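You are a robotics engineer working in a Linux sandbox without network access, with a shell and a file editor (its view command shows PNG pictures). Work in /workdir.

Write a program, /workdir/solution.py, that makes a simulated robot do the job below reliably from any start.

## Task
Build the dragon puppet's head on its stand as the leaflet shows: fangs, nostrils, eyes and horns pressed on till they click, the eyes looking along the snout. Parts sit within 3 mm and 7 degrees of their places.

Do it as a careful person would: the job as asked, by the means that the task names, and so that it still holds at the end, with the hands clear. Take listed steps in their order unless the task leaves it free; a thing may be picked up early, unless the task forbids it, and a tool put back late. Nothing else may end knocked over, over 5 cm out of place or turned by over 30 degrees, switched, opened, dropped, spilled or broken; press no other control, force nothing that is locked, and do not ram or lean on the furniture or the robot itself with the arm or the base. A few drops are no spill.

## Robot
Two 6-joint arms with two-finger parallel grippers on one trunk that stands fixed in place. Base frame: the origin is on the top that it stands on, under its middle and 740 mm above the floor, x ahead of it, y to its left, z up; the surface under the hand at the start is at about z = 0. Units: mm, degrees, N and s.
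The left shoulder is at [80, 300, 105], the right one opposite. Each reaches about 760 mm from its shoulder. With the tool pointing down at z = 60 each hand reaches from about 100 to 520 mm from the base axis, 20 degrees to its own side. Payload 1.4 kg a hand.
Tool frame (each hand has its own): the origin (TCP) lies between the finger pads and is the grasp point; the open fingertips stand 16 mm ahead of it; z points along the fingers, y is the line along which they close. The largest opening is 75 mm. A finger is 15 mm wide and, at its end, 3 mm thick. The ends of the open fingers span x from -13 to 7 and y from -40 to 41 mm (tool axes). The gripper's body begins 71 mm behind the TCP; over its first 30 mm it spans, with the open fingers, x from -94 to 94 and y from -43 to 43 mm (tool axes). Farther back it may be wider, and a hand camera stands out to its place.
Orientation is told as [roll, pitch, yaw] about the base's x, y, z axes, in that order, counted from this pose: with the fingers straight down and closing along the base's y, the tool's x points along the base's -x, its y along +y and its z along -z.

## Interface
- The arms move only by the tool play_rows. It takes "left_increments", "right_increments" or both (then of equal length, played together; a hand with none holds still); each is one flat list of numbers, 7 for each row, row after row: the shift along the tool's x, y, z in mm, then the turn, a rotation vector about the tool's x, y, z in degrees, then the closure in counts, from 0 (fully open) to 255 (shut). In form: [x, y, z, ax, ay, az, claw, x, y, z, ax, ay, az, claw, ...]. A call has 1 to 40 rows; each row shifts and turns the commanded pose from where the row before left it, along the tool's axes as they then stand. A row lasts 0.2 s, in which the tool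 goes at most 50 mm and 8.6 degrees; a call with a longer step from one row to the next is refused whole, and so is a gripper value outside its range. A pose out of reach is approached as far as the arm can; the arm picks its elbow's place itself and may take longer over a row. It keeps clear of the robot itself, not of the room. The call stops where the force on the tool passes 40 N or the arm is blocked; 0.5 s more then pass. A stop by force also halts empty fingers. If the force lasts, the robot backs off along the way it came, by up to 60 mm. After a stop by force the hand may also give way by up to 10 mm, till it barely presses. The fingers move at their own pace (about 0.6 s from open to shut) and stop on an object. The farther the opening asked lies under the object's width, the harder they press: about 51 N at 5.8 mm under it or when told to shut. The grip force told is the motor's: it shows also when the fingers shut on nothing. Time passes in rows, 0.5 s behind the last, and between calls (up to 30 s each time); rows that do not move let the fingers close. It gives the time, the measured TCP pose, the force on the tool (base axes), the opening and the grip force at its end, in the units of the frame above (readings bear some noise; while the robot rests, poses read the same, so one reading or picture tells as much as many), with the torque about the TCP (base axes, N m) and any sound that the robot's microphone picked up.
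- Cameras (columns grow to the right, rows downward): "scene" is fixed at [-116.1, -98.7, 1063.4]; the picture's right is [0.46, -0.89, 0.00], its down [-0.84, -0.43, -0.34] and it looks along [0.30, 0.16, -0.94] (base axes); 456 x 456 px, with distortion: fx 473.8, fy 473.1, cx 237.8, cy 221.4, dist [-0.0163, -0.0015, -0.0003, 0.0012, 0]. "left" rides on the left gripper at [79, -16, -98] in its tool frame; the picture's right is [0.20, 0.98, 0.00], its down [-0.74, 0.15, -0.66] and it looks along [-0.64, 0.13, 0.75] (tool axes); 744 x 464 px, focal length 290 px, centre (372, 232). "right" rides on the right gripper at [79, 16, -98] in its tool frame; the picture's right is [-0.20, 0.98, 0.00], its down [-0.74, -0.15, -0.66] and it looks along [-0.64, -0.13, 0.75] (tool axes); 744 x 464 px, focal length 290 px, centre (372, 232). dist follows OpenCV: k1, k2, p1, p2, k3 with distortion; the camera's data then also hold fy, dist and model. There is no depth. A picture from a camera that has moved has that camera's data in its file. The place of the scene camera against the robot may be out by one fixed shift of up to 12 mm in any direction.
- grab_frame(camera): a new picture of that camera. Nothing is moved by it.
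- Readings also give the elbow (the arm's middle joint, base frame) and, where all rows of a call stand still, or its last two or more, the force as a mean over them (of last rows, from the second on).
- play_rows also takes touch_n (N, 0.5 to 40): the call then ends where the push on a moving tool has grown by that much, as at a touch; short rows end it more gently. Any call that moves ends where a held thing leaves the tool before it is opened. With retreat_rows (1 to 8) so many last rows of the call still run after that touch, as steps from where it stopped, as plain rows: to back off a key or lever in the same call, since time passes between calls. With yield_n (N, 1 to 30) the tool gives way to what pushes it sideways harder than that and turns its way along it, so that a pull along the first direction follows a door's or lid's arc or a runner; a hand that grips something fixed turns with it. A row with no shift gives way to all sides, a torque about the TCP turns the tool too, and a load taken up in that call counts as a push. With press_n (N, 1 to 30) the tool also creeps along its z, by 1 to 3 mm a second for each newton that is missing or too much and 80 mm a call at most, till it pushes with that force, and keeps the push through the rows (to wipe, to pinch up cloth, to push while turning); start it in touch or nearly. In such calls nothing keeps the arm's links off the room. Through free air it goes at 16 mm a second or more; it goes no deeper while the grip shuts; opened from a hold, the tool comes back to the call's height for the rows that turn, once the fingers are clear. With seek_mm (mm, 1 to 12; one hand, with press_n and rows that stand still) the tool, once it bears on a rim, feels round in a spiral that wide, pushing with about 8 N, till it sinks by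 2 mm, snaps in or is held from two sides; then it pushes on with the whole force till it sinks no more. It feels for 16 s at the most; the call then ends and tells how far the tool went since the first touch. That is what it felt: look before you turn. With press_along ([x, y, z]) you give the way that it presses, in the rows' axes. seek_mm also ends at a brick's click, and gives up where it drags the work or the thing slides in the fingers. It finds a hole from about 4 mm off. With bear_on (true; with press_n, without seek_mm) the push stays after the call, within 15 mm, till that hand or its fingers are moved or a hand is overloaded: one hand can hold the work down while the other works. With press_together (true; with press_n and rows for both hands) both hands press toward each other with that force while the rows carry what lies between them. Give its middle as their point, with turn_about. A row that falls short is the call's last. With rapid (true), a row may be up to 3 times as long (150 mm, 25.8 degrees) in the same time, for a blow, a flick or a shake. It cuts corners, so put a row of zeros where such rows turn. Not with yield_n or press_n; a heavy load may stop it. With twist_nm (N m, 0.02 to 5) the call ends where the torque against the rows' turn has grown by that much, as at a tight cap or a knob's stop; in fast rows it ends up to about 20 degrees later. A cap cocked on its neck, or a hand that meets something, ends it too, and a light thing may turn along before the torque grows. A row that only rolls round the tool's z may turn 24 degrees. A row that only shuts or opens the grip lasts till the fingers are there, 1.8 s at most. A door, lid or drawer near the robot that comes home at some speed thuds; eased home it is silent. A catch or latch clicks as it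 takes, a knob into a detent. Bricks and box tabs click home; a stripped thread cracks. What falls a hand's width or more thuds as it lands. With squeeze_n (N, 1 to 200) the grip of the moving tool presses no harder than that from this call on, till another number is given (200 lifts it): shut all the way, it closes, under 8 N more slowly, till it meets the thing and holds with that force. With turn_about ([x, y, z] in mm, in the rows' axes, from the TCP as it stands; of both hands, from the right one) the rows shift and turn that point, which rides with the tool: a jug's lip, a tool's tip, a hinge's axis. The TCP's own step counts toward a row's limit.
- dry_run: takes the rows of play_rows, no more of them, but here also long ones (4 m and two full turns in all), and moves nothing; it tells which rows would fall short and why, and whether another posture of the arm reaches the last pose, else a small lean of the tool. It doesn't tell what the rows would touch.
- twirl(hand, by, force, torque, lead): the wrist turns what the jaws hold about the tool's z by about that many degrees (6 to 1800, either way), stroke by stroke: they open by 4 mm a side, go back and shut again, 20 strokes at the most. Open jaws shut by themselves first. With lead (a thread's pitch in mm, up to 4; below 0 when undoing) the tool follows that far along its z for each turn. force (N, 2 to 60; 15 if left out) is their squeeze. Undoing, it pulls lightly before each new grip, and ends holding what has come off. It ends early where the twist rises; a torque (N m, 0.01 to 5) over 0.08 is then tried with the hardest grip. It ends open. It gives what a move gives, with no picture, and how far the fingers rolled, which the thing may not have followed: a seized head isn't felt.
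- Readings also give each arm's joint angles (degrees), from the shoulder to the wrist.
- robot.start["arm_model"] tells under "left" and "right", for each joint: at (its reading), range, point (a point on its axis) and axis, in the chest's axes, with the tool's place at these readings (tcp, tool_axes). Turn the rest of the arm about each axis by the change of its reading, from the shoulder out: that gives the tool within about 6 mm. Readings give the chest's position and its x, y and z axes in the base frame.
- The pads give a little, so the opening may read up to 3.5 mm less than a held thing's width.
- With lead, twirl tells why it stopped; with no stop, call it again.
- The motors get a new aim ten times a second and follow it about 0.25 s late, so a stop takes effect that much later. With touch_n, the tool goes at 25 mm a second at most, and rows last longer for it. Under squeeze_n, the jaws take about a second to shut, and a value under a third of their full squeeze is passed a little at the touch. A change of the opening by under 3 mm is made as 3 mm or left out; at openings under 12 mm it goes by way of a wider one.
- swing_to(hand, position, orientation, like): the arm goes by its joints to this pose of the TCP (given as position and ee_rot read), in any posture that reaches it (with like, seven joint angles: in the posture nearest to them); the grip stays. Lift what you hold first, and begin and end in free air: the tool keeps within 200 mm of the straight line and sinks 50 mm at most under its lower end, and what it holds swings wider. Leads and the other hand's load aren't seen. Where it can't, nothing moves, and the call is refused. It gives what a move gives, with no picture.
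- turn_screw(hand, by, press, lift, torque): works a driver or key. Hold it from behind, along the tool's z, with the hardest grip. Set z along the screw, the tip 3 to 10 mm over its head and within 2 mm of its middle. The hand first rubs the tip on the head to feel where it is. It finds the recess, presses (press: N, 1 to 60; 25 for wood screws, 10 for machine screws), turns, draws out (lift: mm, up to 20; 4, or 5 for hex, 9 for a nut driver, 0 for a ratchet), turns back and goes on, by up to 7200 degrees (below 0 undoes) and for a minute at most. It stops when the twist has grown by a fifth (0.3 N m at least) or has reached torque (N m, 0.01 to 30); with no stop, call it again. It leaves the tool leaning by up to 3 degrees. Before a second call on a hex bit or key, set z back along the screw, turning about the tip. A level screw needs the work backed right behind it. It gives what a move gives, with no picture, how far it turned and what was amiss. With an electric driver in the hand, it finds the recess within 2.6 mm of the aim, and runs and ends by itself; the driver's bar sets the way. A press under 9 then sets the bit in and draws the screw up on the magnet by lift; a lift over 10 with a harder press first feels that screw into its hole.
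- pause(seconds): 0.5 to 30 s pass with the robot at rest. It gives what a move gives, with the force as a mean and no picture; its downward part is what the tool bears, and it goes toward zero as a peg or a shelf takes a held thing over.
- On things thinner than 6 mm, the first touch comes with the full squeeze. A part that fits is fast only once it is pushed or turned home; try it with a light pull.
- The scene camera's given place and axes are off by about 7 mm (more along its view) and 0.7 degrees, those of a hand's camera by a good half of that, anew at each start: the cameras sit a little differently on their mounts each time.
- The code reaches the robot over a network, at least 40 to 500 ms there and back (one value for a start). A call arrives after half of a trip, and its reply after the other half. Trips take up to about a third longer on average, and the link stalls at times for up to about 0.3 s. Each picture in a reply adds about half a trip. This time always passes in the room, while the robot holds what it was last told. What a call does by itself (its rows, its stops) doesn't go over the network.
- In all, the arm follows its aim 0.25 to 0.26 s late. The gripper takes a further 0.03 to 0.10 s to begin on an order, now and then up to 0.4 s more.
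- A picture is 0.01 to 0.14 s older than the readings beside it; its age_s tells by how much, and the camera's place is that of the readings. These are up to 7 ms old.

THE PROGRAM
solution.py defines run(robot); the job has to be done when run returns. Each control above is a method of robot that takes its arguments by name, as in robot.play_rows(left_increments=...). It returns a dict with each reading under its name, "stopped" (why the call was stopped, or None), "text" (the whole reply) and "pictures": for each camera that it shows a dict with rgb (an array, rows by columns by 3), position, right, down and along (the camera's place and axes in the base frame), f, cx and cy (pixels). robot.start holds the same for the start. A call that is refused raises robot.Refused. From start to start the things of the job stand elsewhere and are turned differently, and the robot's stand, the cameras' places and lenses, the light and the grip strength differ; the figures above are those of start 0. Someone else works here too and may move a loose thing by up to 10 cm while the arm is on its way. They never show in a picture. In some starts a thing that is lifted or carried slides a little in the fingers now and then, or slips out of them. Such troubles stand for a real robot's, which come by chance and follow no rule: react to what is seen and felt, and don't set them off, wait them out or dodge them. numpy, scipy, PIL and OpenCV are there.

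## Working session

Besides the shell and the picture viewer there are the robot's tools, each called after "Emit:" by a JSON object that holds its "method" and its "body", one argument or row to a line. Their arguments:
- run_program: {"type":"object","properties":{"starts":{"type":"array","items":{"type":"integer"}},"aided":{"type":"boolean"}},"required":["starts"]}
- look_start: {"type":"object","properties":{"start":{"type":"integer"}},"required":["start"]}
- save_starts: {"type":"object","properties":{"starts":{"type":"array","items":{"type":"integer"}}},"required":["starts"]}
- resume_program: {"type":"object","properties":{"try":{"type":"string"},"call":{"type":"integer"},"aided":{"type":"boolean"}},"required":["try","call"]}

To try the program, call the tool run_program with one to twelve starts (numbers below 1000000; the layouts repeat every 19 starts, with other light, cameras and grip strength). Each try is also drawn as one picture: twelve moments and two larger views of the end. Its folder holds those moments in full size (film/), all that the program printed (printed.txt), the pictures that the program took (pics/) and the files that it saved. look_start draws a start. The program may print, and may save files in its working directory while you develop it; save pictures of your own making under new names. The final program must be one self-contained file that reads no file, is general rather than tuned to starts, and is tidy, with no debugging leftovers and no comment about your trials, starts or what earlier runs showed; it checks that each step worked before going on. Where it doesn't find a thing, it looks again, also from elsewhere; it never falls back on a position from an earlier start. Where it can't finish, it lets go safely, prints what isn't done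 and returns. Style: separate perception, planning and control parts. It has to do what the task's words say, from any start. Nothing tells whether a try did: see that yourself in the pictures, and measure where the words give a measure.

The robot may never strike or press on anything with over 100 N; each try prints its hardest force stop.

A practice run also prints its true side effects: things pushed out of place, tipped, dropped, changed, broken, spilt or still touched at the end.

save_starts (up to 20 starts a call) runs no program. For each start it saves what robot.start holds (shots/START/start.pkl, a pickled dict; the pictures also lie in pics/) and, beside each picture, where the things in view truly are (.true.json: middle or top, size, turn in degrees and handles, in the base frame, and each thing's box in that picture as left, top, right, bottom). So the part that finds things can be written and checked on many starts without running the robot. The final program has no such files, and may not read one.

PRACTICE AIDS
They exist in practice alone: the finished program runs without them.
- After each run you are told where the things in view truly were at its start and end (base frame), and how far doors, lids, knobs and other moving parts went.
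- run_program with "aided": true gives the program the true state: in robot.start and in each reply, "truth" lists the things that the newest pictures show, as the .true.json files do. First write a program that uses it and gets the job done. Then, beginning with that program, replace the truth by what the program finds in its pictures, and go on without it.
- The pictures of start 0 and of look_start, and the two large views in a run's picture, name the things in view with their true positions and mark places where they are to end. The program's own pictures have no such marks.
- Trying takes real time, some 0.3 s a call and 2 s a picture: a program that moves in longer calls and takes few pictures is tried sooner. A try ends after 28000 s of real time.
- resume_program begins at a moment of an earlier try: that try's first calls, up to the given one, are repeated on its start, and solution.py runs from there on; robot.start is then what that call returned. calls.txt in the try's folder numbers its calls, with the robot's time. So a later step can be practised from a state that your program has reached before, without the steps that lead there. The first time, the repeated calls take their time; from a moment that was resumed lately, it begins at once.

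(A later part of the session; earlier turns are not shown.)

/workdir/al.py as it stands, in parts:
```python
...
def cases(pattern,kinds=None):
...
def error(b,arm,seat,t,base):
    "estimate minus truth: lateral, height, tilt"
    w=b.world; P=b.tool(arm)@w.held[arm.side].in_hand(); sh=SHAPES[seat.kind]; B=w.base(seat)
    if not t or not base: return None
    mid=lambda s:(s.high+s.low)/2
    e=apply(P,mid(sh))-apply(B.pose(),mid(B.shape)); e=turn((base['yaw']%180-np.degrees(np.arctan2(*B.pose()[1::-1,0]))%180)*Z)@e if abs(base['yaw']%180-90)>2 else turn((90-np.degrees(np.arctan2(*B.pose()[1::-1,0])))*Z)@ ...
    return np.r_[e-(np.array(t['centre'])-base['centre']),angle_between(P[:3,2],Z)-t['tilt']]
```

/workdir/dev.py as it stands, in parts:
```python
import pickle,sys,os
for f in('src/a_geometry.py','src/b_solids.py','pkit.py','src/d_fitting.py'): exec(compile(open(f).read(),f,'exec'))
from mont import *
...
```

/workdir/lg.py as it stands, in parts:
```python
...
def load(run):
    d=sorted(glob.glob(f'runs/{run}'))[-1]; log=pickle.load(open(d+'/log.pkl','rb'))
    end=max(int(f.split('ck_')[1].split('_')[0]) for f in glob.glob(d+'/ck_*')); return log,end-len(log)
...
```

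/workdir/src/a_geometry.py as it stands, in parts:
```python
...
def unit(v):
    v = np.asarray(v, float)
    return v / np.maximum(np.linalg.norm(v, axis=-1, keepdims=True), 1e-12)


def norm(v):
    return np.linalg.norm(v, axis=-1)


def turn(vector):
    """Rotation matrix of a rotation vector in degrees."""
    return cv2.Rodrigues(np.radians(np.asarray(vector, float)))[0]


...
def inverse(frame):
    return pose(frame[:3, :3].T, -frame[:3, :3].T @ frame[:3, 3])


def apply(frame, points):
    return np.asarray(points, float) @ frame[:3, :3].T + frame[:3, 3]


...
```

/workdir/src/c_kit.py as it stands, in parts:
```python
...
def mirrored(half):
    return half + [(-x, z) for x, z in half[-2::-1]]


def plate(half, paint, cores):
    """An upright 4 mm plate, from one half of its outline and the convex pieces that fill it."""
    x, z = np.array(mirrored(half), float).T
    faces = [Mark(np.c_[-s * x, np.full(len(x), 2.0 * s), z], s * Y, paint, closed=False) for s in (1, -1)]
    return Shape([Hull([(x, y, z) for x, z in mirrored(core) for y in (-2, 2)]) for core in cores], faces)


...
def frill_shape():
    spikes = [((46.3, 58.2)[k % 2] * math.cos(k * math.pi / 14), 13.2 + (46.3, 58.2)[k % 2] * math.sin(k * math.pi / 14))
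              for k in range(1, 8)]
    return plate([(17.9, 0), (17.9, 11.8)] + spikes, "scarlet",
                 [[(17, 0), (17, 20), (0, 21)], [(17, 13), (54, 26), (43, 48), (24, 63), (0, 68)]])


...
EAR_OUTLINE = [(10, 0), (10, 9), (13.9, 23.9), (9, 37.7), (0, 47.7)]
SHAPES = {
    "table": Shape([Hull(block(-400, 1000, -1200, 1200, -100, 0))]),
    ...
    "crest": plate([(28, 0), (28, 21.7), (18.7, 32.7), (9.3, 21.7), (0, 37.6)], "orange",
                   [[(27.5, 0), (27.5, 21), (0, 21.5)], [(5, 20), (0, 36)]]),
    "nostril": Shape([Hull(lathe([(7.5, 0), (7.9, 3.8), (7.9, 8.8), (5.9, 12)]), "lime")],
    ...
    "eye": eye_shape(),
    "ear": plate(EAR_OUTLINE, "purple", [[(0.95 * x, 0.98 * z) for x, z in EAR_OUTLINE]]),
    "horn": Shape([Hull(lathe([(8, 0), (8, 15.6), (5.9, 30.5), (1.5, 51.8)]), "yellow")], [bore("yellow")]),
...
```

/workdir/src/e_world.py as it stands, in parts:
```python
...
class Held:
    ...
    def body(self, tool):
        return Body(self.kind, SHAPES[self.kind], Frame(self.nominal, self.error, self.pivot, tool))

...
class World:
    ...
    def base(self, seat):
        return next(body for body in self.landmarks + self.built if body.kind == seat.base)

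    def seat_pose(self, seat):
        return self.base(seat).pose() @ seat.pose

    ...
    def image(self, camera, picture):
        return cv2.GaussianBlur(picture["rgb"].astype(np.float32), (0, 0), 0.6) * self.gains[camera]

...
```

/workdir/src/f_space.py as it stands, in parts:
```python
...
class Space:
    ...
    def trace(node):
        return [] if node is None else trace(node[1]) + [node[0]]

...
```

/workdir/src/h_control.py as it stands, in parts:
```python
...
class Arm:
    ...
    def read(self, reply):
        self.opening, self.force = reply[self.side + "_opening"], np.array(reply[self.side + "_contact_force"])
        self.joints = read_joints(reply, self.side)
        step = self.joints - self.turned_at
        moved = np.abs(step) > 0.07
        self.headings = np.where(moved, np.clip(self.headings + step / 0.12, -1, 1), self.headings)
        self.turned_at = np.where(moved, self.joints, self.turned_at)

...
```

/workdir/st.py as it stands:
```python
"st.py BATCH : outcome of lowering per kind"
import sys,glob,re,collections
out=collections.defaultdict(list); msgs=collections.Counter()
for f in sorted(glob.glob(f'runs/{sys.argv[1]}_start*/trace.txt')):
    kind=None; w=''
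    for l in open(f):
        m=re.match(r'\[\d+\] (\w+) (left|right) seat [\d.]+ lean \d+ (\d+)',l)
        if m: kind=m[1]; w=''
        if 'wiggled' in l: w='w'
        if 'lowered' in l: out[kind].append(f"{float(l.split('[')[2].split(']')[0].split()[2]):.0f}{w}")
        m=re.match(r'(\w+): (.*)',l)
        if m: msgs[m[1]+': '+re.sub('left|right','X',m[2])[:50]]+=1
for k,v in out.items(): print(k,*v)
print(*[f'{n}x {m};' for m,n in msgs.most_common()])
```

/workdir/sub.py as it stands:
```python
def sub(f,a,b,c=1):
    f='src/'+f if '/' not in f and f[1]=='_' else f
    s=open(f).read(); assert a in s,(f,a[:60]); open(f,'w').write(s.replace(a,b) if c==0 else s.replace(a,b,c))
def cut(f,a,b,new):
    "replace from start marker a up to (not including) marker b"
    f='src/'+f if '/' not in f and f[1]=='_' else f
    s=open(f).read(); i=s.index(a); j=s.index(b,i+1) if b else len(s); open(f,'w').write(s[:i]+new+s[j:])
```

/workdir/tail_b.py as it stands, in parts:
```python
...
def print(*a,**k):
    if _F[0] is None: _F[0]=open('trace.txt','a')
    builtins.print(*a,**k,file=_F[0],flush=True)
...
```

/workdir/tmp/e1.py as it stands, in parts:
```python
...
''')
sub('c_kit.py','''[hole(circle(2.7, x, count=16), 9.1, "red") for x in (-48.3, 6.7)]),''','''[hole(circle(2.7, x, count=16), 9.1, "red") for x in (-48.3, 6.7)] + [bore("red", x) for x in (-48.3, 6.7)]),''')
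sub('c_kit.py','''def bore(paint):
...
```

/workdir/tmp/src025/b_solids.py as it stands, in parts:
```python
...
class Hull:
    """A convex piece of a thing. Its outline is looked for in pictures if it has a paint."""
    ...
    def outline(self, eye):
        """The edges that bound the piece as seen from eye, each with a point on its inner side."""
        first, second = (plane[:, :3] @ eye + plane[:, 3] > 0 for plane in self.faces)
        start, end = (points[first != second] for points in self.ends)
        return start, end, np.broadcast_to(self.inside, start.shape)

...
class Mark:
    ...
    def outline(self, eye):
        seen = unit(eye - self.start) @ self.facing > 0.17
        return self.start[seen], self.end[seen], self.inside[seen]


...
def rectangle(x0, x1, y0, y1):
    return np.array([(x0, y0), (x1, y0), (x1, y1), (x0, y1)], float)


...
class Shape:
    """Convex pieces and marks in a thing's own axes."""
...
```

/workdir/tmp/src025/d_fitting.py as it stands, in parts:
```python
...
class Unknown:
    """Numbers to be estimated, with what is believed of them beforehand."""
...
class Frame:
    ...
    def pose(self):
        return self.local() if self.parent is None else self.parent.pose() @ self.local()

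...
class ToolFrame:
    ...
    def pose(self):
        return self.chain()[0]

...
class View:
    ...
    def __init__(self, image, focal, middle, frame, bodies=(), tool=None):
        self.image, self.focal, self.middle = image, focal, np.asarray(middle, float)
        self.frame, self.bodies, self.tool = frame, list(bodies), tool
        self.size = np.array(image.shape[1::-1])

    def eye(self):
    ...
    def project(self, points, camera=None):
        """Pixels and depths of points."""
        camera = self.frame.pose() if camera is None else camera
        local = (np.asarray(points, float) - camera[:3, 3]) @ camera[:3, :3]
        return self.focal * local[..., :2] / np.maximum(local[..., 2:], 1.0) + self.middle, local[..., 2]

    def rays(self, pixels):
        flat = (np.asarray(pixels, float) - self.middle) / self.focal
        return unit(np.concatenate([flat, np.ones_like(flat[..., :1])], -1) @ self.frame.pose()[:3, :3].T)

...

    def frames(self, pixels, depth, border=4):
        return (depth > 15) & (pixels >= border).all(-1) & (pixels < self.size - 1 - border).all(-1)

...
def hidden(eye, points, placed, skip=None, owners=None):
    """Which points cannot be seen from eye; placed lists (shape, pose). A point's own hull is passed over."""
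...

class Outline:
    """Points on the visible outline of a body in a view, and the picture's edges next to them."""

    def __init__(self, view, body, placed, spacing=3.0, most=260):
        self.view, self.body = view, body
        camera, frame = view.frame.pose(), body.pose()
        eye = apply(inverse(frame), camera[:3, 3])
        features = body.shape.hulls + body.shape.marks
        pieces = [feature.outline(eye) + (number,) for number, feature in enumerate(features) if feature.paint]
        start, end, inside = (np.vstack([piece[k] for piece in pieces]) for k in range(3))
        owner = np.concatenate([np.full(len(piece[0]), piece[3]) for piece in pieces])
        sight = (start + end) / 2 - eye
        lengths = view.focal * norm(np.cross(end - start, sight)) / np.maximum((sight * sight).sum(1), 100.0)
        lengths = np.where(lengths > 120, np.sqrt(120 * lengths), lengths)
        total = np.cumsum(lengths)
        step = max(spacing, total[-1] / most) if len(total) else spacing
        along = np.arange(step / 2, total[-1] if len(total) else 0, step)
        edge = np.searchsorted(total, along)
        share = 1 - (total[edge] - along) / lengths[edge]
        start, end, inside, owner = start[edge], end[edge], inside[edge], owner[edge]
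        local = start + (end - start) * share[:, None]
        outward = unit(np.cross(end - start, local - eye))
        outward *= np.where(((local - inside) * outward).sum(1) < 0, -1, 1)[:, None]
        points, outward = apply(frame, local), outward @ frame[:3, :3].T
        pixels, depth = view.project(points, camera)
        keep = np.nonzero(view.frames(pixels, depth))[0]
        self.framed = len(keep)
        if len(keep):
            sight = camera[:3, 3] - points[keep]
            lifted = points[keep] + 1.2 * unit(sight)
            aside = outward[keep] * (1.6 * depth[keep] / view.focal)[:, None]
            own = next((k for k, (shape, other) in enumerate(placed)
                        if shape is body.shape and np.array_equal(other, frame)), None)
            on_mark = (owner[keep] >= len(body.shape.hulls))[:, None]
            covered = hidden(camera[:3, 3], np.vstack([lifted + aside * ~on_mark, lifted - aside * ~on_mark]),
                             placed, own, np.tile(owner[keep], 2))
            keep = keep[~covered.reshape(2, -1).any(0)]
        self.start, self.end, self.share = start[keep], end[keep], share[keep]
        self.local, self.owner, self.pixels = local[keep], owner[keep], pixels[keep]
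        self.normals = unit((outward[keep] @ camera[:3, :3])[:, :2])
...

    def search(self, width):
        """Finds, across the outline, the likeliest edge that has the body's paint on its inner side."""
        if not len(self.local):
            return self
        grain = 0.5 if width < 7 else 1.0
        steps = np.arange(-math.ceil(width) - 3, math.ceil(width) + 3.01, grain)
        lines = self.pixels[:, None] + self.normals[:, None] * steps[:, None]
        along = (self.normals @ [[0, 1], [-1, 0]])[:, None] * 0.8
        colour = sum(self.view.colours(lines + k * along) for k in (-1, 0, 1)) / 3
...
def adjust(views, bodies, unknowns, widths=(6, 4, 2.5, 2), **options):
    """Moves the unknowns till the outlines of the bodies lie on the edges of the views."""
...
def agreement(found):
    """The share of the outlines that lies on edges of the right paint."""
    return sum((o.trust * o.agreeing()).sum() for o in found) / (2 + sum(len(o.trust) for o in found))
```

View /workdir/tmp/a.png

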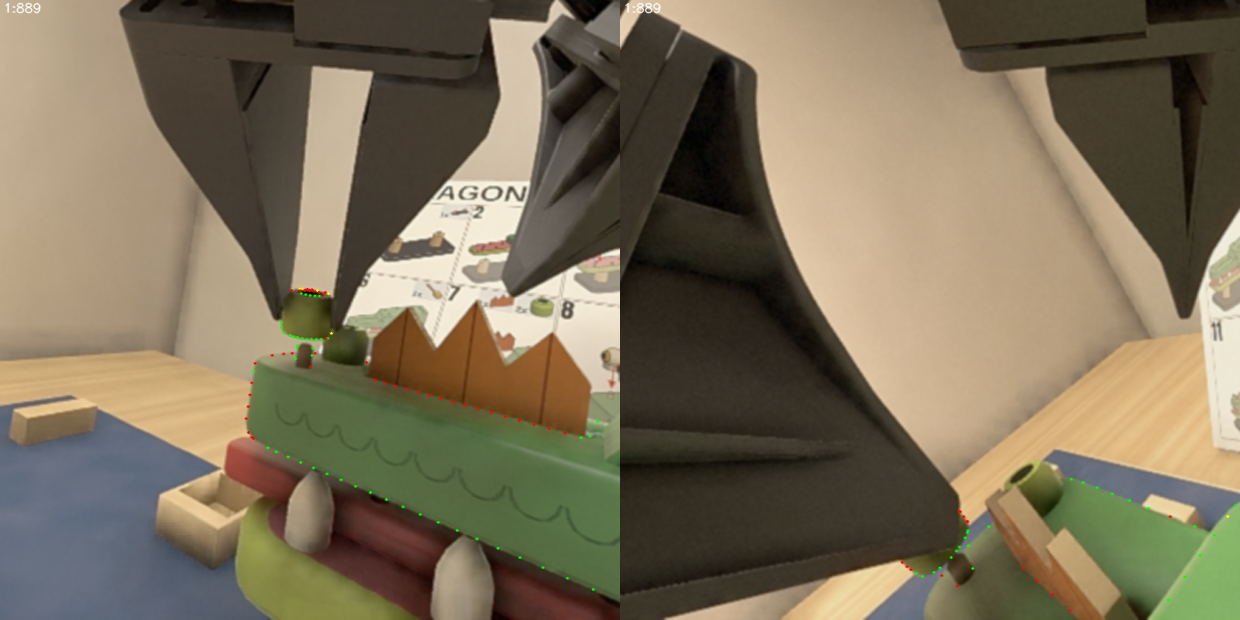

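```bash
cd /workdir && cat > tmp/e2.py <<'EOF'
import sys; sys.path.insert(0,'.')
from sub import *
sub('c_kit.py','''    return Shape([Hull([(x, y, z) for x, z in mirrored(core) for y in (-2, 2)]) for core in cores], faces)''',
'''    return Shape([Hull([(x, y, z) for x, z in core for y in (-2, 2)]) for core in cores], faces)''')
sub('c_kit.py','''[[(17, 0), (17, 20), (0, 21)], [(17, 13), (54, 26), (43, 48), (24, 63), (0, 68)]])''',
'''[rectangle(-17, 17, 0, 20), mirrored([(17, 13), (54, 26), (43, 48), (24, 63), (0, 68)])])''')
sub('c_kit.py','''[[(27.5, 0), (27.5, 21), (0, 21.5)], [(5, 20), (0, 36)]]),''',
'''[rectangle(-27.5, 27.5, 0, 21.5)] + [[(x - 8.8, 21), (x + 8.8, 21), (x, z)] for x, z in CREST_TIPS]),''')
sub('c_kit.py','''"purple", [[(0.95 * x, 0.98 * z) for x, z in EAR_OUTLINE]]),''','''"purple", [np.multiply(mirrored(EAR_OUTLINE), [0.95, 0.98])]),''')
sub('c_kit.py','''SHAPES = {''','''CREST_TIPS = [(-18.7, 32), (0, 36.8), (18.7, 32)]
SHAPES = {''')
cut('d_fitting.py','class Outline:','    def search(self','''class Outline:
    """Points on the visible outline of a body in a view, and the picture's edges next to them."""

    def __init__(self, view, body, placed, spacing=3.0, most=260):
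        self.view, self.body = view, body
        camera, frame = view.frame.pose(), body.pose()
        eye = apply(inverse(frame), camera[:3, 3])
        features = body.shape.hulls + body.shape.marks
        pieces = [feature.outline(eye) + (number,) for number, feature in enumerate(features) if feature.paint]
        start, end, inside = (np.vstack([piece[k] for piece in pieces]) for k in range(3))
        owner = np.concatenate([np.full(len(piece[0]), piece[3]) for piece in pieces])
        sight = (start + end) / 2 - eye
        lengths = view.focal * norm(np.cross(end - start, sight)) / np.maximum((sight * sight).sum(1), 100.0)
        edge, share = spread_over(lengths, spacing / 2, 8 * most)
        local = start[edge] + (end - start)[edge] * share[:, None]
        points = apply(frame, local)
        pixels, depth = view.project(points, camera)
        keep = np.unique(spread_over(view.frames(pixels, depth) * view.interest(points), 2.0, most)[0])
        start, end, inside, owner = (each[edge[keep]] for each in (start, end, inside, owner))
        local, points, pixels, depth = local[keep], points[keep], pixels[keep], depth[keep]
        outward = unit(np.cross(end - start, local - eye))
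        outward = (outward * np.where(((local - inside) * outward).sum(1) < 0, -1, 1)[:, None]) @ frame[:3, :3].T
        lifted = points + 1.2 * unit(camera[:3, 3] - points)
        aside = outward * (1.6 * depth / view.focal * (owner < len(body.shape.hulls)))[:, None]
        own = next((k for k, (shape, other) in enumerate(placed) if shape is body.shape and np.array_equal(other, frame)), None)
        shown = ~hidden(camera[:3, 3], np.vstack([lifted + aside, lifted - aside]), placed, own, np.tile(owner, 2)).reshape(2, -1).any(0)
        self.local, self.pixels = local[shown], pixels[shown]
        self.normals = unit((outward[shown] @ camera[:3, :3])[:, :2])
        self.paints = np.array([feature.paint or "" for feature in features])[owner[shown]]
        self.offsets, self.trust = np.zeros((2, shown.sum()))

''')
sub('d_fitting.py','class Outline:','''def spread_over(lengths, step, most):
    """Evenly spread places on pieces of these lengths laid end to end: on which piece each is, and how far along it."""
    ends = np.cumsum(np.r_[0, lengths])
    step = max(step, ends[-1] / most)
    along = np.arange(step / 2, ends[-1], step)
    piece = np.searchsorted(ends, along) - 1
    return piece, (along - ends[piece]) / lengths[piece]


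class Outline:''')
sub('d_fitting.py','''        self.size = np.array(image.shape[1::-1])
''','''        self.size, self.focus = np.array(image.shape[1::-1]), None
''')
cut('d_fitting.py','    def rays(self','    def frames(self','''    def interest(self, points):
        """How much (0 to 1) each point matters: if the view has a focus, those near it matter most."""
        return 1.0 if self.focus is None else 0.1 + 0.9 / (1 + (norm(points - self.focus) / 35) ** 4)

''')
EOF
python3 tmp/e2.py; grep -n "\.rays\|on_level\|\.framed\|\.owner\|\.share" src/* devlog.py | head
cat > tmp/k2.py <<'EOF'
import sys; sys.path.insert(0,'.')
from al import *
var=sys.argv[1]; out=collections.defaultdict(list)
for run,b,arm,seat,shots in cases('025_start*',sys.argv[2].split(',')):
    w=b.world; base=w.base(seat); held=w.held[arm.side]; views=[]
    held.error=Unknown([0.8,0.7 if seat.kind in('fang','nostril') else 3,0.8,1.5,.3,1.5] if seat.kind!='eye' else [1.5,1.5,1.5,1.5,.3,1.5])
    for k,(n,v,t,bt) in enumerate(shots):
        views=views+[v]
        if 'c' in var: v.focus=w.seat_pose(seat)[:3,3]
        if k==2: continue
        extra=[x for u in views for x in u.robot if x.kind=='finger' and (x not in u.hand or 'o' in var)] if 'f' in var else []
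        if 'b' in var: extra+=[x for x in w.built if x.home and x.seat.clicks and x.seat.base==seat.base]
        if 'j' in var: extra+=[x for x in w.built if x.home and x.kind in('jaw',)]
        bodies=[base]+[l for u in views for l in u.loads]
        found=adjust(views,list(dict.fromkeys(bodies+extra)),[x.frame.error for x in bodies]+[p for u in views for p in u.plays],(7,4,2.5) if k<2 else (4,2.5,2))
        if k==3:
            e=error(b,arm,seat,t,bt); ag=[agreement([o for o in found if o.view is u and o.body in u.loads]) for u in views[-2:]]
            if e is not None and norm(e[:2])<8 and (run[9:],seat.kind)!=('9','crest'): out[seat.kind].append((run[9:]+':'+str(n),e,ag))
            break
print(var,*[f"{k}{len(v)} {np.sqrt((np.array([e[:2] for _,e,_ in v])**2).sum(1).mean()):.2f}/{np.sqrt(np.mean([e[2]**2 for _,e,_ in v])):.1f}" for k,v in out.items()],'bad:',*[f'{k[:2]}{n}={norm(e[:2]):.1f}' for k,v in out.items() for n,e,a in v if norm(e[:2])>1.8])
EOF
export OMP_NUM_THREADS=1 OPENBLAS_NUM_THREADS=1; K=fang,nostril,eye,horn,ear,crest,frill,tongue; for v in - c cf cfo cb cfb; do echo $v; done | xargs -P2 -I{} python3 tmp/k2.py {} $K
```

```text
c tongue5 0.47/0.3 fang33 0.84/0.9 crest7 1.03/0.5 nostril13 1.79/1.0 eye10 0.50/0.4 ear12 1.12/0.5 horn6 1.30/1.1 frill5 1.43/1.8 bad: fa3:205=2.3 no1:776=1.8 no1:889=3.5 no2:967=2.5 no5:1098=2.7 ea1:1074=1.9 fr3:1475=1.9
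- tongue5 0.73/0.8 fang33 0.86/1.1 crest7 1.04/0.5 nostril13 1.75/1.0 eye10 0.49/0.4 ear12 1.17/0.5 horn6 1.20/0.8 frill5 1.42/2.0 bad: fa3:205=2.9 no1:776=1.9 no1:889=3.5 no2:967=2.5 no5:1098=2.6 ea1:1074=1.9
cf tongue5 0.56/0.3 fang33 0.85/0.9 crest7 1.03/0.4 nostril13 1.76/0.8 eye10 0.54/0.5 ear12 1.09/0.5 horn6 1.12/0.9 frill5 1.44/1.8 bad: fa3:205=2.1 no1:889=3.5 no2:967=2.6 no5:1098=2.3 fr3:1475=1.9
cfo tongue5 0.56/0.3 fang33 0.85/0.9 crest7 1.03/0.4 nostril13 1.76/0.8 eye10 0.54/0.5 ear12 1.09/0.5 horn6 1.12/0.9 frill5 1.44/1.8 bad: fa3:205=2.1 no1:889=3.5 no2:967=2.6 no5:1098=2.3 fr3:1475=1.9
cb tongue5 0.47/0.3 fang33 0.86/0.9 crest7 1.03/0.5 nostril13 1.78/0.9 eye10 0.43/0.4 ear12 1.13/0.5 horn6 1.06/0.7 frill5 1.50/2.0 bad: fa3:205=2.3 no1:776=1.8 no1:889=3.5 no2:967=2.4 no5:1098=2.7 ea1:1074=1.9 fr3:1475=2.1
cfb tongue5 0.56/0.3 fang33 0.85/0.9 crest7 1.03/0.4 nostril13 1.72/0.8 eye10 0.45/0.4 ear12 1.12/0.5 horn6 1.12/0.8 frill5 1.48/1.9 bad: fa3:205=2.1 no1:889=3.4 no2:967=2.7 no5:1098=2.3 fr10:1401=1.8 fr3:1475=1.9
```

```bash
cd /workdir && python3 - <<'EOF'
s=open('al.py').read()
i=s.index("e=turn((base['yaw']"); j=s.index("\n",i)
s=s[:i]+"e=turn(-np.degrees(np.arctan2(*w.mat.pose()[1::-1,0]))*Z)@e"+s[j:]
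open('al.py','w').write(s)
EOF
export OMP_NUM_THREADS=1 OPENBLAS_NUM_THREADS=1; K=fang,nostril,eye,horn,ear,crest,frill,tongue; for v in - c cf cfb; do echo $v; done | xargs -P2 -I{} python3 tmp/k2.py {} $K; python3 st.py 025 | head -11
```

```text
c tongue5 0.52/0.3 fang33 0.79/0.9 crest7 0.61/0.5 nostril13 0.87/1.0 eye10 0.56/0.4 ear12 0.65/0.5 horn6 1.05/1.1 frill5 0.81/1.8 bad: fa3:205=2.4
- tongue5 1.39/0.8 fang33 0.84/1.1 crest7 0.63/0.5 nostril13 0.82/1.0 eye10 0.54/0.4 ear12 0.71/0.5 horn6 0.96/0.8 frill5 0.84/2.0 bad: to1:134=3.0 fa3:205=2.9
cf tongue5 0.58/0.3 fang33 0.80/0.9 crest7 0.64/0.4 nostril13 0.75/0.8 eye10 0.60/0.5 ear12 0.64/0.5 horn6 0.91/0.9 frill5 0.90/1.8 bad: fa3:205=2.1
cfb tongue5 0.58/0.3 fang33 0.80/0.9 crest7 0.64/0.4 nostril13 0.76/0.8 eye10 0.54/0.4 ear12 0.66/0.5 horn6 0.88/0.8 frill5 0.75/1.9 bad: fa3:205=2.1
jaw 0 0 0 10w 0 0 0 -0 0 9w -0
tongue 1 -0 8w -1 0 -0 0
fang 1 6w 1 2 3 1 2 2 4w 1 -3 -4 -2 1 1w 4w 1 1 1 1w 1w 1w 7w 5w 1 1 3 4w 0 1 1 10w 15w 2w 1w 2 1 7w 2 3
skull 17w 1 0 -0 0 -0 0 1 -1 14w
pin -2 -1 45w 0 -0w -1 44w 2w 2w
crest -0 -0w -1 8w 13w -0 -0w -1 14w 13w 15w 13w 1
nostril 0 4 1 0 1 7w 7w 6w 1 0 0 1 1 5w 5 0 -1 -2
eye 1 1 1 1w 1 1 1 2 -3 1 1 1 -1
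ear 10w -0 -1 -0 -1 -0 -0 -0 -0 -1 -1 -0 -1
horn 1w 1 1 1 1 2w 1 -2 1 4 6w 1w 4
frill -1 -1 8w -1 -0
```

```bash
cd /workdir && grep -c "Blocked\|spread_over\|wariness\|read_joints\|CREST_TIPS" src/*
export OMP_NUM_THREADS=1 OPENBLAS_NUM_THREADS=1; grep -h "CHECK" runs/025_start*/trace.txt | awk '{k=$2; m[k]=m[k]" "$3} END{for(k in m) print k m[k]}'; grep -h "CHECK pin\|CHECK tongue\|CHECK crest" runs/025_start*/trace.txt | cut -c7-70 | head -40
```

```text
src/a_geometry.py:1
src/b_solids.py:0
src/c_kit.py:2
src/d_fitting.py:3
src/d_search.py:0
src/e_world.py:1
src/f_space.py:1
src/g_grasping.py:2
src/h_control.py:4
src/i_job.py:0
frill 0.58 0.7 0.67 0.64
ear 0.89 0.87 0.78 0.79 0.66 0.0 0.0 0.0 0.0 0.68 0.72 0.77 0.68 0.59 0.74 0.5 0.81
nostril 0.47 0.37 0.67 0.54 0.58 0.63 0.64 0.53 0.52 0.59 0.65 0.66 0.65 0.42 0.66 0.0 0.52 0.7 0.0 0.0
crest 0.71 0.46 0.46 0.56 0.57 0.63 0.0
jaw 0.41 0.57 0.56 0.55 0.56 0.58 0.51 0.54 0.6
skull 0.45 0.46 0.05 0.05 0.05 0.07 0.07 0.06 0.07 0.13 0.07 0.08 0.03 0.09 0.59 0.46 0.56 0.54 0.64 0.5 0.08 0.27
pin 0.83 0.89 0.67 0.9 0.79 0.58 0.0 0.63 0.84 0.78 0.81 0.86 0.75 0.7 0.29 0.84 0.77 0.15 0.68 0.65 0.62 0.65 0.75
horn 0.63 0.7 0.58 0.72 0.65 0.35 0.52 0.6 0.5 0.55 0.27 0.67 0.59 0.5 0.71 0.54 0.64 0.66
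tongue 0.56 0.48 0.04 0.53 0.53 0.4 0.6 0.57
eye 0.44 0.57 0.48 0.45 0.34 0.43 0.29 0.19 0.47 0.15 0.39 0.4 0.4 0.28 0.41 0.33 0.04
fang 0.45 0.3 0.45 0.77 0.5 0.67 0.61 0.71 0.49 0.74 0.66 0.01 0.01 0.05 0.36 0.52 0.68 0.46 0.54 0.61 0.46 0.43 0.44 0.54 0.38 0.68 0.44 0.4 0.5 0.66 0.48 0.74 0.05 0.63 0.72 0.37 0.72 0.43 0.63 0.68 0.36 0.71 0.53 0.61
tongue 0.56 [ 1.5 -0.1 -0. ] [-0.6 -0.1  0.9] [ 0.6 -0.2 -0.  -1
pin 0.83 [ 0.2 -0.5  0.2] [ 0.2  0.5 -0.2] [-0.4 -0.3  0.3 -0.8 
crest 0.71 [-0.1  0.2 -0.1] [ 1.2 -0.5 -0.7] [ 0.2 -0.1  0.4 -1.
tongue 0.48 [ 1.7  0.8 -0.2] [ 0.3  0.4 -0.2] [ 0.2 -0.1 -0.1 -0
pin 0.89 [-0.4 -0.1 -0.6] [-0.   2.4 -0.1] [-0.1 -0.2  0.2 -0.2 
pin 0.67 [-1.4  0.5 -1. ] [ 0.4  0.9 -0.1] [ 0.2 -0.2  0.  -0.9 
crest 0.46 [ 1.1  0.6 -0.2] [ 1.4 -0.1 -0.7] [-0.4  0.   0.8 -0.
tongue 0.04 [-0.  -1.2 -3.1] [-1.  -0.4  0.2] [-0.3 -3.9 -1.2 -0
pin 0.9 [-1.2 -0.6  0.1] [ 0.5 -0.4 -0. ] [-0.4 -0.3  0.5 -2.6 -
crest 0.46 [ 0.1  0.3 -0.2] [ 1.2 -0.  -0.8] [-0.   0.1  0.1 -1.
pin 0.79 [ 0.3  0.2 -1. ] [-0.3 -0.1 -0.4] [-0.3  0.   0.2  1.  
crest 0.56 [ 0.1  0.2 -0. ] [1.1 0.4 0.1] [-0.   0.2 -1.3  0.8 -
tongue 0.53 [ 9.9  0.  -0.1] [ 0.8  0.3 -0.8] [ 0.1 -0.2 -0.2 -0
tongue 0.53 [ 0.5 -0.1  0.3] [ 0.5 -0.1  1. ] [ 0.  -0.2 -0.3 -0
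pin 0.58 [0.6 0.  0.4] [-0.2  1.1 -0.5] [-0.  -0.1 -0.3 -0.3 -1.
crest 0.57 [-0.9  0.1  0.3] [ 1.1  0.4 -0.2] [ 0.1  0.   0.5 -1.
tongue 0.4 [ 8.3  0.9 -0.1] [ 0.7  0.9 -1.4] [-0.4 -0.4 -0.1 -0.
tongue 0.6 [3.7 0.2 0. ] [0.  0.5 0.9] [-0.3 -0.2  0.  -0.5 -0.1
pin 0.0 [0. 0. 0.] [0. 0. 0.] [-0.2 -0.1  0.7 -0.1  0.5  0.3]
crest 0.63 [ 1.4  0.7 -0.5] [ 1.6 -0.4 -1.1] [-0.1 -0.2  0.6 -0.
pin 0.63 [-1.1 -0.2 -0.8] [ 0.   4.3 -0.1] [-0.3  0.2 -0.3 -1.1 
pin 0.84 [-0.9 -0.5 -1.2] [ 0.1  5.6 -0.3] [-0.4 -0.4  0.5 -1.7 
pin 0.78 [-1.2 -0.1 -0.4] [ 0.5  5.6 -0.1] [-0.3 -0.4  0.8 -2.  
tongue 0.57 [ 1.4 -0.3 -0.4] [-1.3 -0.5 -1.7] [-0.1 -0.1  0.6 -0
pin 0.81 [-0.6  0.6 -0.3] [ 0.5  4.3 -0.3] [-0.5 -0.1  0.7 -0.5 
pin 0.86 [-4.2 -0.3 -2.2] [ 0.1  8.1 -1.2] [ 0.3 -0.1  2.6 -2.3 
pin 0.75 [-3.8 -0.3 -0.5] [-0.9  6.9 -0.6] [-0.2 -0.2  3.  -1.1 
pin 0.7 [-1.6  0.2  2.3] [-1.6  9.4 -0.9] [-1.   0.1  5.7 -0.3 -
pin 0.29 [ 0.3 -0.3  3.1] [-3.8  0.7  0.1] [-0.2 -1.2  2.3  1.8 
pin 0.84 [-4.7 -0.4  2.8] [-2.5 -0.3 -0.8] [ 1.3 -0.7  2.  -2.1 
pin 0.77 [-4.4  0.5  1.4] [-2.3 -1.3 -2.7] [ 0.2  0.6  0.9  0.1 
pin 0.15 [-2.  -0.2 -1. ] [ 1.1  0.5 -2.7] [ 0.8 -0.7  1.1 -0.2 
pin 0.68 [-3.5 -0.2  0.9] [-1.9  5.2 -0.3] [-0.9  0.4  5.8 -1.2 
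pin 0.65 [-4.1  0.1  0.8] [-1.9  1.9  0.3] [-0.3  0.4  6.5 -1.  
pin 0.62 [-3.   0.4  1.2] [-2.6  1.1 -0.1] [-1.   0.9  6.6 -0.7 
pin 0.65 [-2.9  0.3  0.6] [-2.2  1.  -0.1] [-1.3  0.7  6.7 -1.  
pin 0.75 [-3.5  1.  -0.6] [-0.3 -5.6 -0.9] [-0.2 -0.3  2.3 -0.  
crest 0.0 [0. 0. 0.] [0. 0. 0.] [ 0.7 -0.2  1.1  0.4 -1.5  0.1]
```

```bash
cd /workdir && cat > ck.py <<'EOF'
"ck.py BATCH: median CHECK offsets per kind"
import sys,glob,re,collections,numpy as np
np.set_printoptions(suppress=True,linewidth=190,precision=1)
out=collections.defaultdict(list)
for f in glob.glob(f'runs/{sys.argv[1]}_start*/trace.txt'):
    seen=collections.Counter()
    for l in open(f):
        if l.startswith('CHECK'):
            w=l.split(); v=[float(x) for x in re.findall(r'-?\d+\.\d*',l)]
            if v[0]>0.35: out[w[1]].append(v[1:7])
for k,v in out.items(): v=np.array(v); m=np.median(v,0); print(k,len(v),m,'+-',np.percentile(abs(v-m),68,axis=0))
EOF
python3 ck.py 025
```

```text
jaw 9 [ 0.1 -0.2  0.  -0.2  0.5 -0.3] +- [0.3 0.1 0.1 0.3 0.2 0.3]
tongue 7 [ 1.7  0.  -0.1  0.3  0.3 -0.2] +- [2.4 0.3 0.1 0.5 0.4 1.2]
fang 39 [-0.2  0.1  0.   0.1  0.   0.5] +- [0.7 0.6 0.2 0.2 0.2 0.6]
skull 8 [-0.3 -0.1  0.  -0.7  0.  -0.1] +- [0.5 0.2 0.3 0.5 0.5 0.6]
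pin 20 [-1.5 -0.1 -0.1 -0.2  1.5 -0.3] +- [2.  0.5 1.  1.3 3.6 0.3]
crest 6 [ 0.1  0.2 -0.2  1.2 -0.1 -0.7] +- [1.  0.2 0.2 0.1 0.5 0.4]
nostril 17 [-0.2  0.   0.  -0.1 -0.2  0.4] +- [1.3 0.9 0.4 0.2 0.2 0.9]
eye 10 [-0.1  0.2  0.1  0.2  0.1  0.4] +- [0.4 0.4 0.5 0.3 0.2 0.6]
ear 13 [-1.   0.   0.7 -0.1 -0.9 -0.8] +- [1.  0.2 0.9 0.3 0.5 0.3]
horn 16 [ 0.1 -0.1  0.   0.1 -0.2  0.1] +- [0.6 0.4 1.1 0.3 0.3 0.7]
frill 4 [ 0.2 -0.2 -0.2  0.7  0.  -0.6] +- [0.2 0.5 0.2 0.1 0.5 0.2]
```

```bash
cd /workdir && for s in 1 2 3 5 10 17; do grep -h "CHECK ear" runs/025_start$s/trace.txt | awk -F'[][]' '{printf "%s| ", $4}'; echo; done; grep -h "CHECK pin" runs/025_start{1,2,3,5,10,17}/trace.txt | cut -c1-60; python3 - <<'EOF'
import pickle
for s in (1,2,3,10,17):
    L=pickle.load(open(f'runs/025_start{s}/log.pkl','rb'))
    seen={}
    for n,k,r in L[-60:]:
        for t in r.get('truth',[]):
            if 'eye' in t['name'] or 'ear' in t['name'] or 'skull' in t['name'] or 'crest' in t['name'] or 'frill' in t['name']: seen[t['name']]=(*map(int,t['centre']),t['yaw'])
    print(s,{k[:5]+k[-2:]:v for k,v in sorted(seen.items())})
EOF
```

```text
-0.5 -1.4 -0.6|  0.2 -0.9 -1. | 
-0.1 -1.4 -0.5| -0.4 -0.6 -1.4| 
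 0.4 -1.3 -1.5| -0.4 -0.2 -0.8| 
 0.6 -0.6 -0.4|  0.2 -1.9 -0.9| 
-0.  -0.7 -0.8|  0.3 -0.4 -0.6| 
-0.2 -2.3 -0.7| 0. 0. 0.| 0. 0. 0.| 0. 0. 0.| 0. 0. 0.| -0.3 -0.3 -1.1| -0.4 -0.9 -1. | 
CHECK pin 0.83 [ 0.2 -0.5  0.2] [ 0.2  0.5 -0.2] [-0.4 -0.3 
CHECK pin 0.79 [ 0.3  0.2 -1. ] [-0.3 -0.1 -0.4] [-0.3  0.  
CHECK pin 0.58 [0.6 0.  0.4] [-0.2  1.1 -0.5] [-0.  -0.1 -0.
CHECK pin 0.0 [0. 0. 0.] [0. 0. 0.] [-0.2 -0.1  0.7 -0.1  0.
CHECK pin 0.89 [-0.4 -0.1 -0.6] [-0.   2.4 -0.1] [-0.1 -0.2 
CHECK pin 0.67 [-1.4  0.5 -1. ] [ 0.4  0.9 -0.1] [ 0.2 -0.2 
CHECK pin 0.9 [-1.2 -0.6  0.1] [ 0.5 -0.4 -0. ] [-0.4 -0.3  
1 {'dragoll': (370, -10, 117, -90.0), 'orangst': (370, 52, 133, -90.0), 'purplar': (388, -84, 156, 89.0), 'red nll': (370, -121, 168, 180.0), 'roundye': (385, -10, 155, -90.0)}
2 {'dragoll': (373, 193, 117, -92.0), 'orangst': (375, 255, 133, -92.0), 'purplar': (352, 119, 156, -92.0), 'red nll': (465, -94, 48, -90.0), 'roundye': (388, 193, 155, -95.0)}
3 {'dragoll': (372, 90, 117, -91.0), 'orangst': (373, 152, 133, -91.0), 'purplar': (353, 17, 156, -91.0), 'red nll': (370, -20, 168, 179.0), 'roundye': (357, 91, 155, -91.0)}
10 {'dragoll': (369, -9, 117, -90.0), 'orangst': (369, 53, 133, -90.0), 'purplar': (388, -83, 156, 90.0), 'red nll': (371, -119, 168, -180.0), 'roundye': (354, -9, 155, -89.0)}
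17 {'dragoll': (373, 87, 117, -90.0), 'orangst': (374, 148, 133, -90.0), 'purplar': (355, 13, 156, -90.0), 'red nll': (373, -23, 189, 180.0), 'roundye': (388, 87, 155, -92.0)}
```

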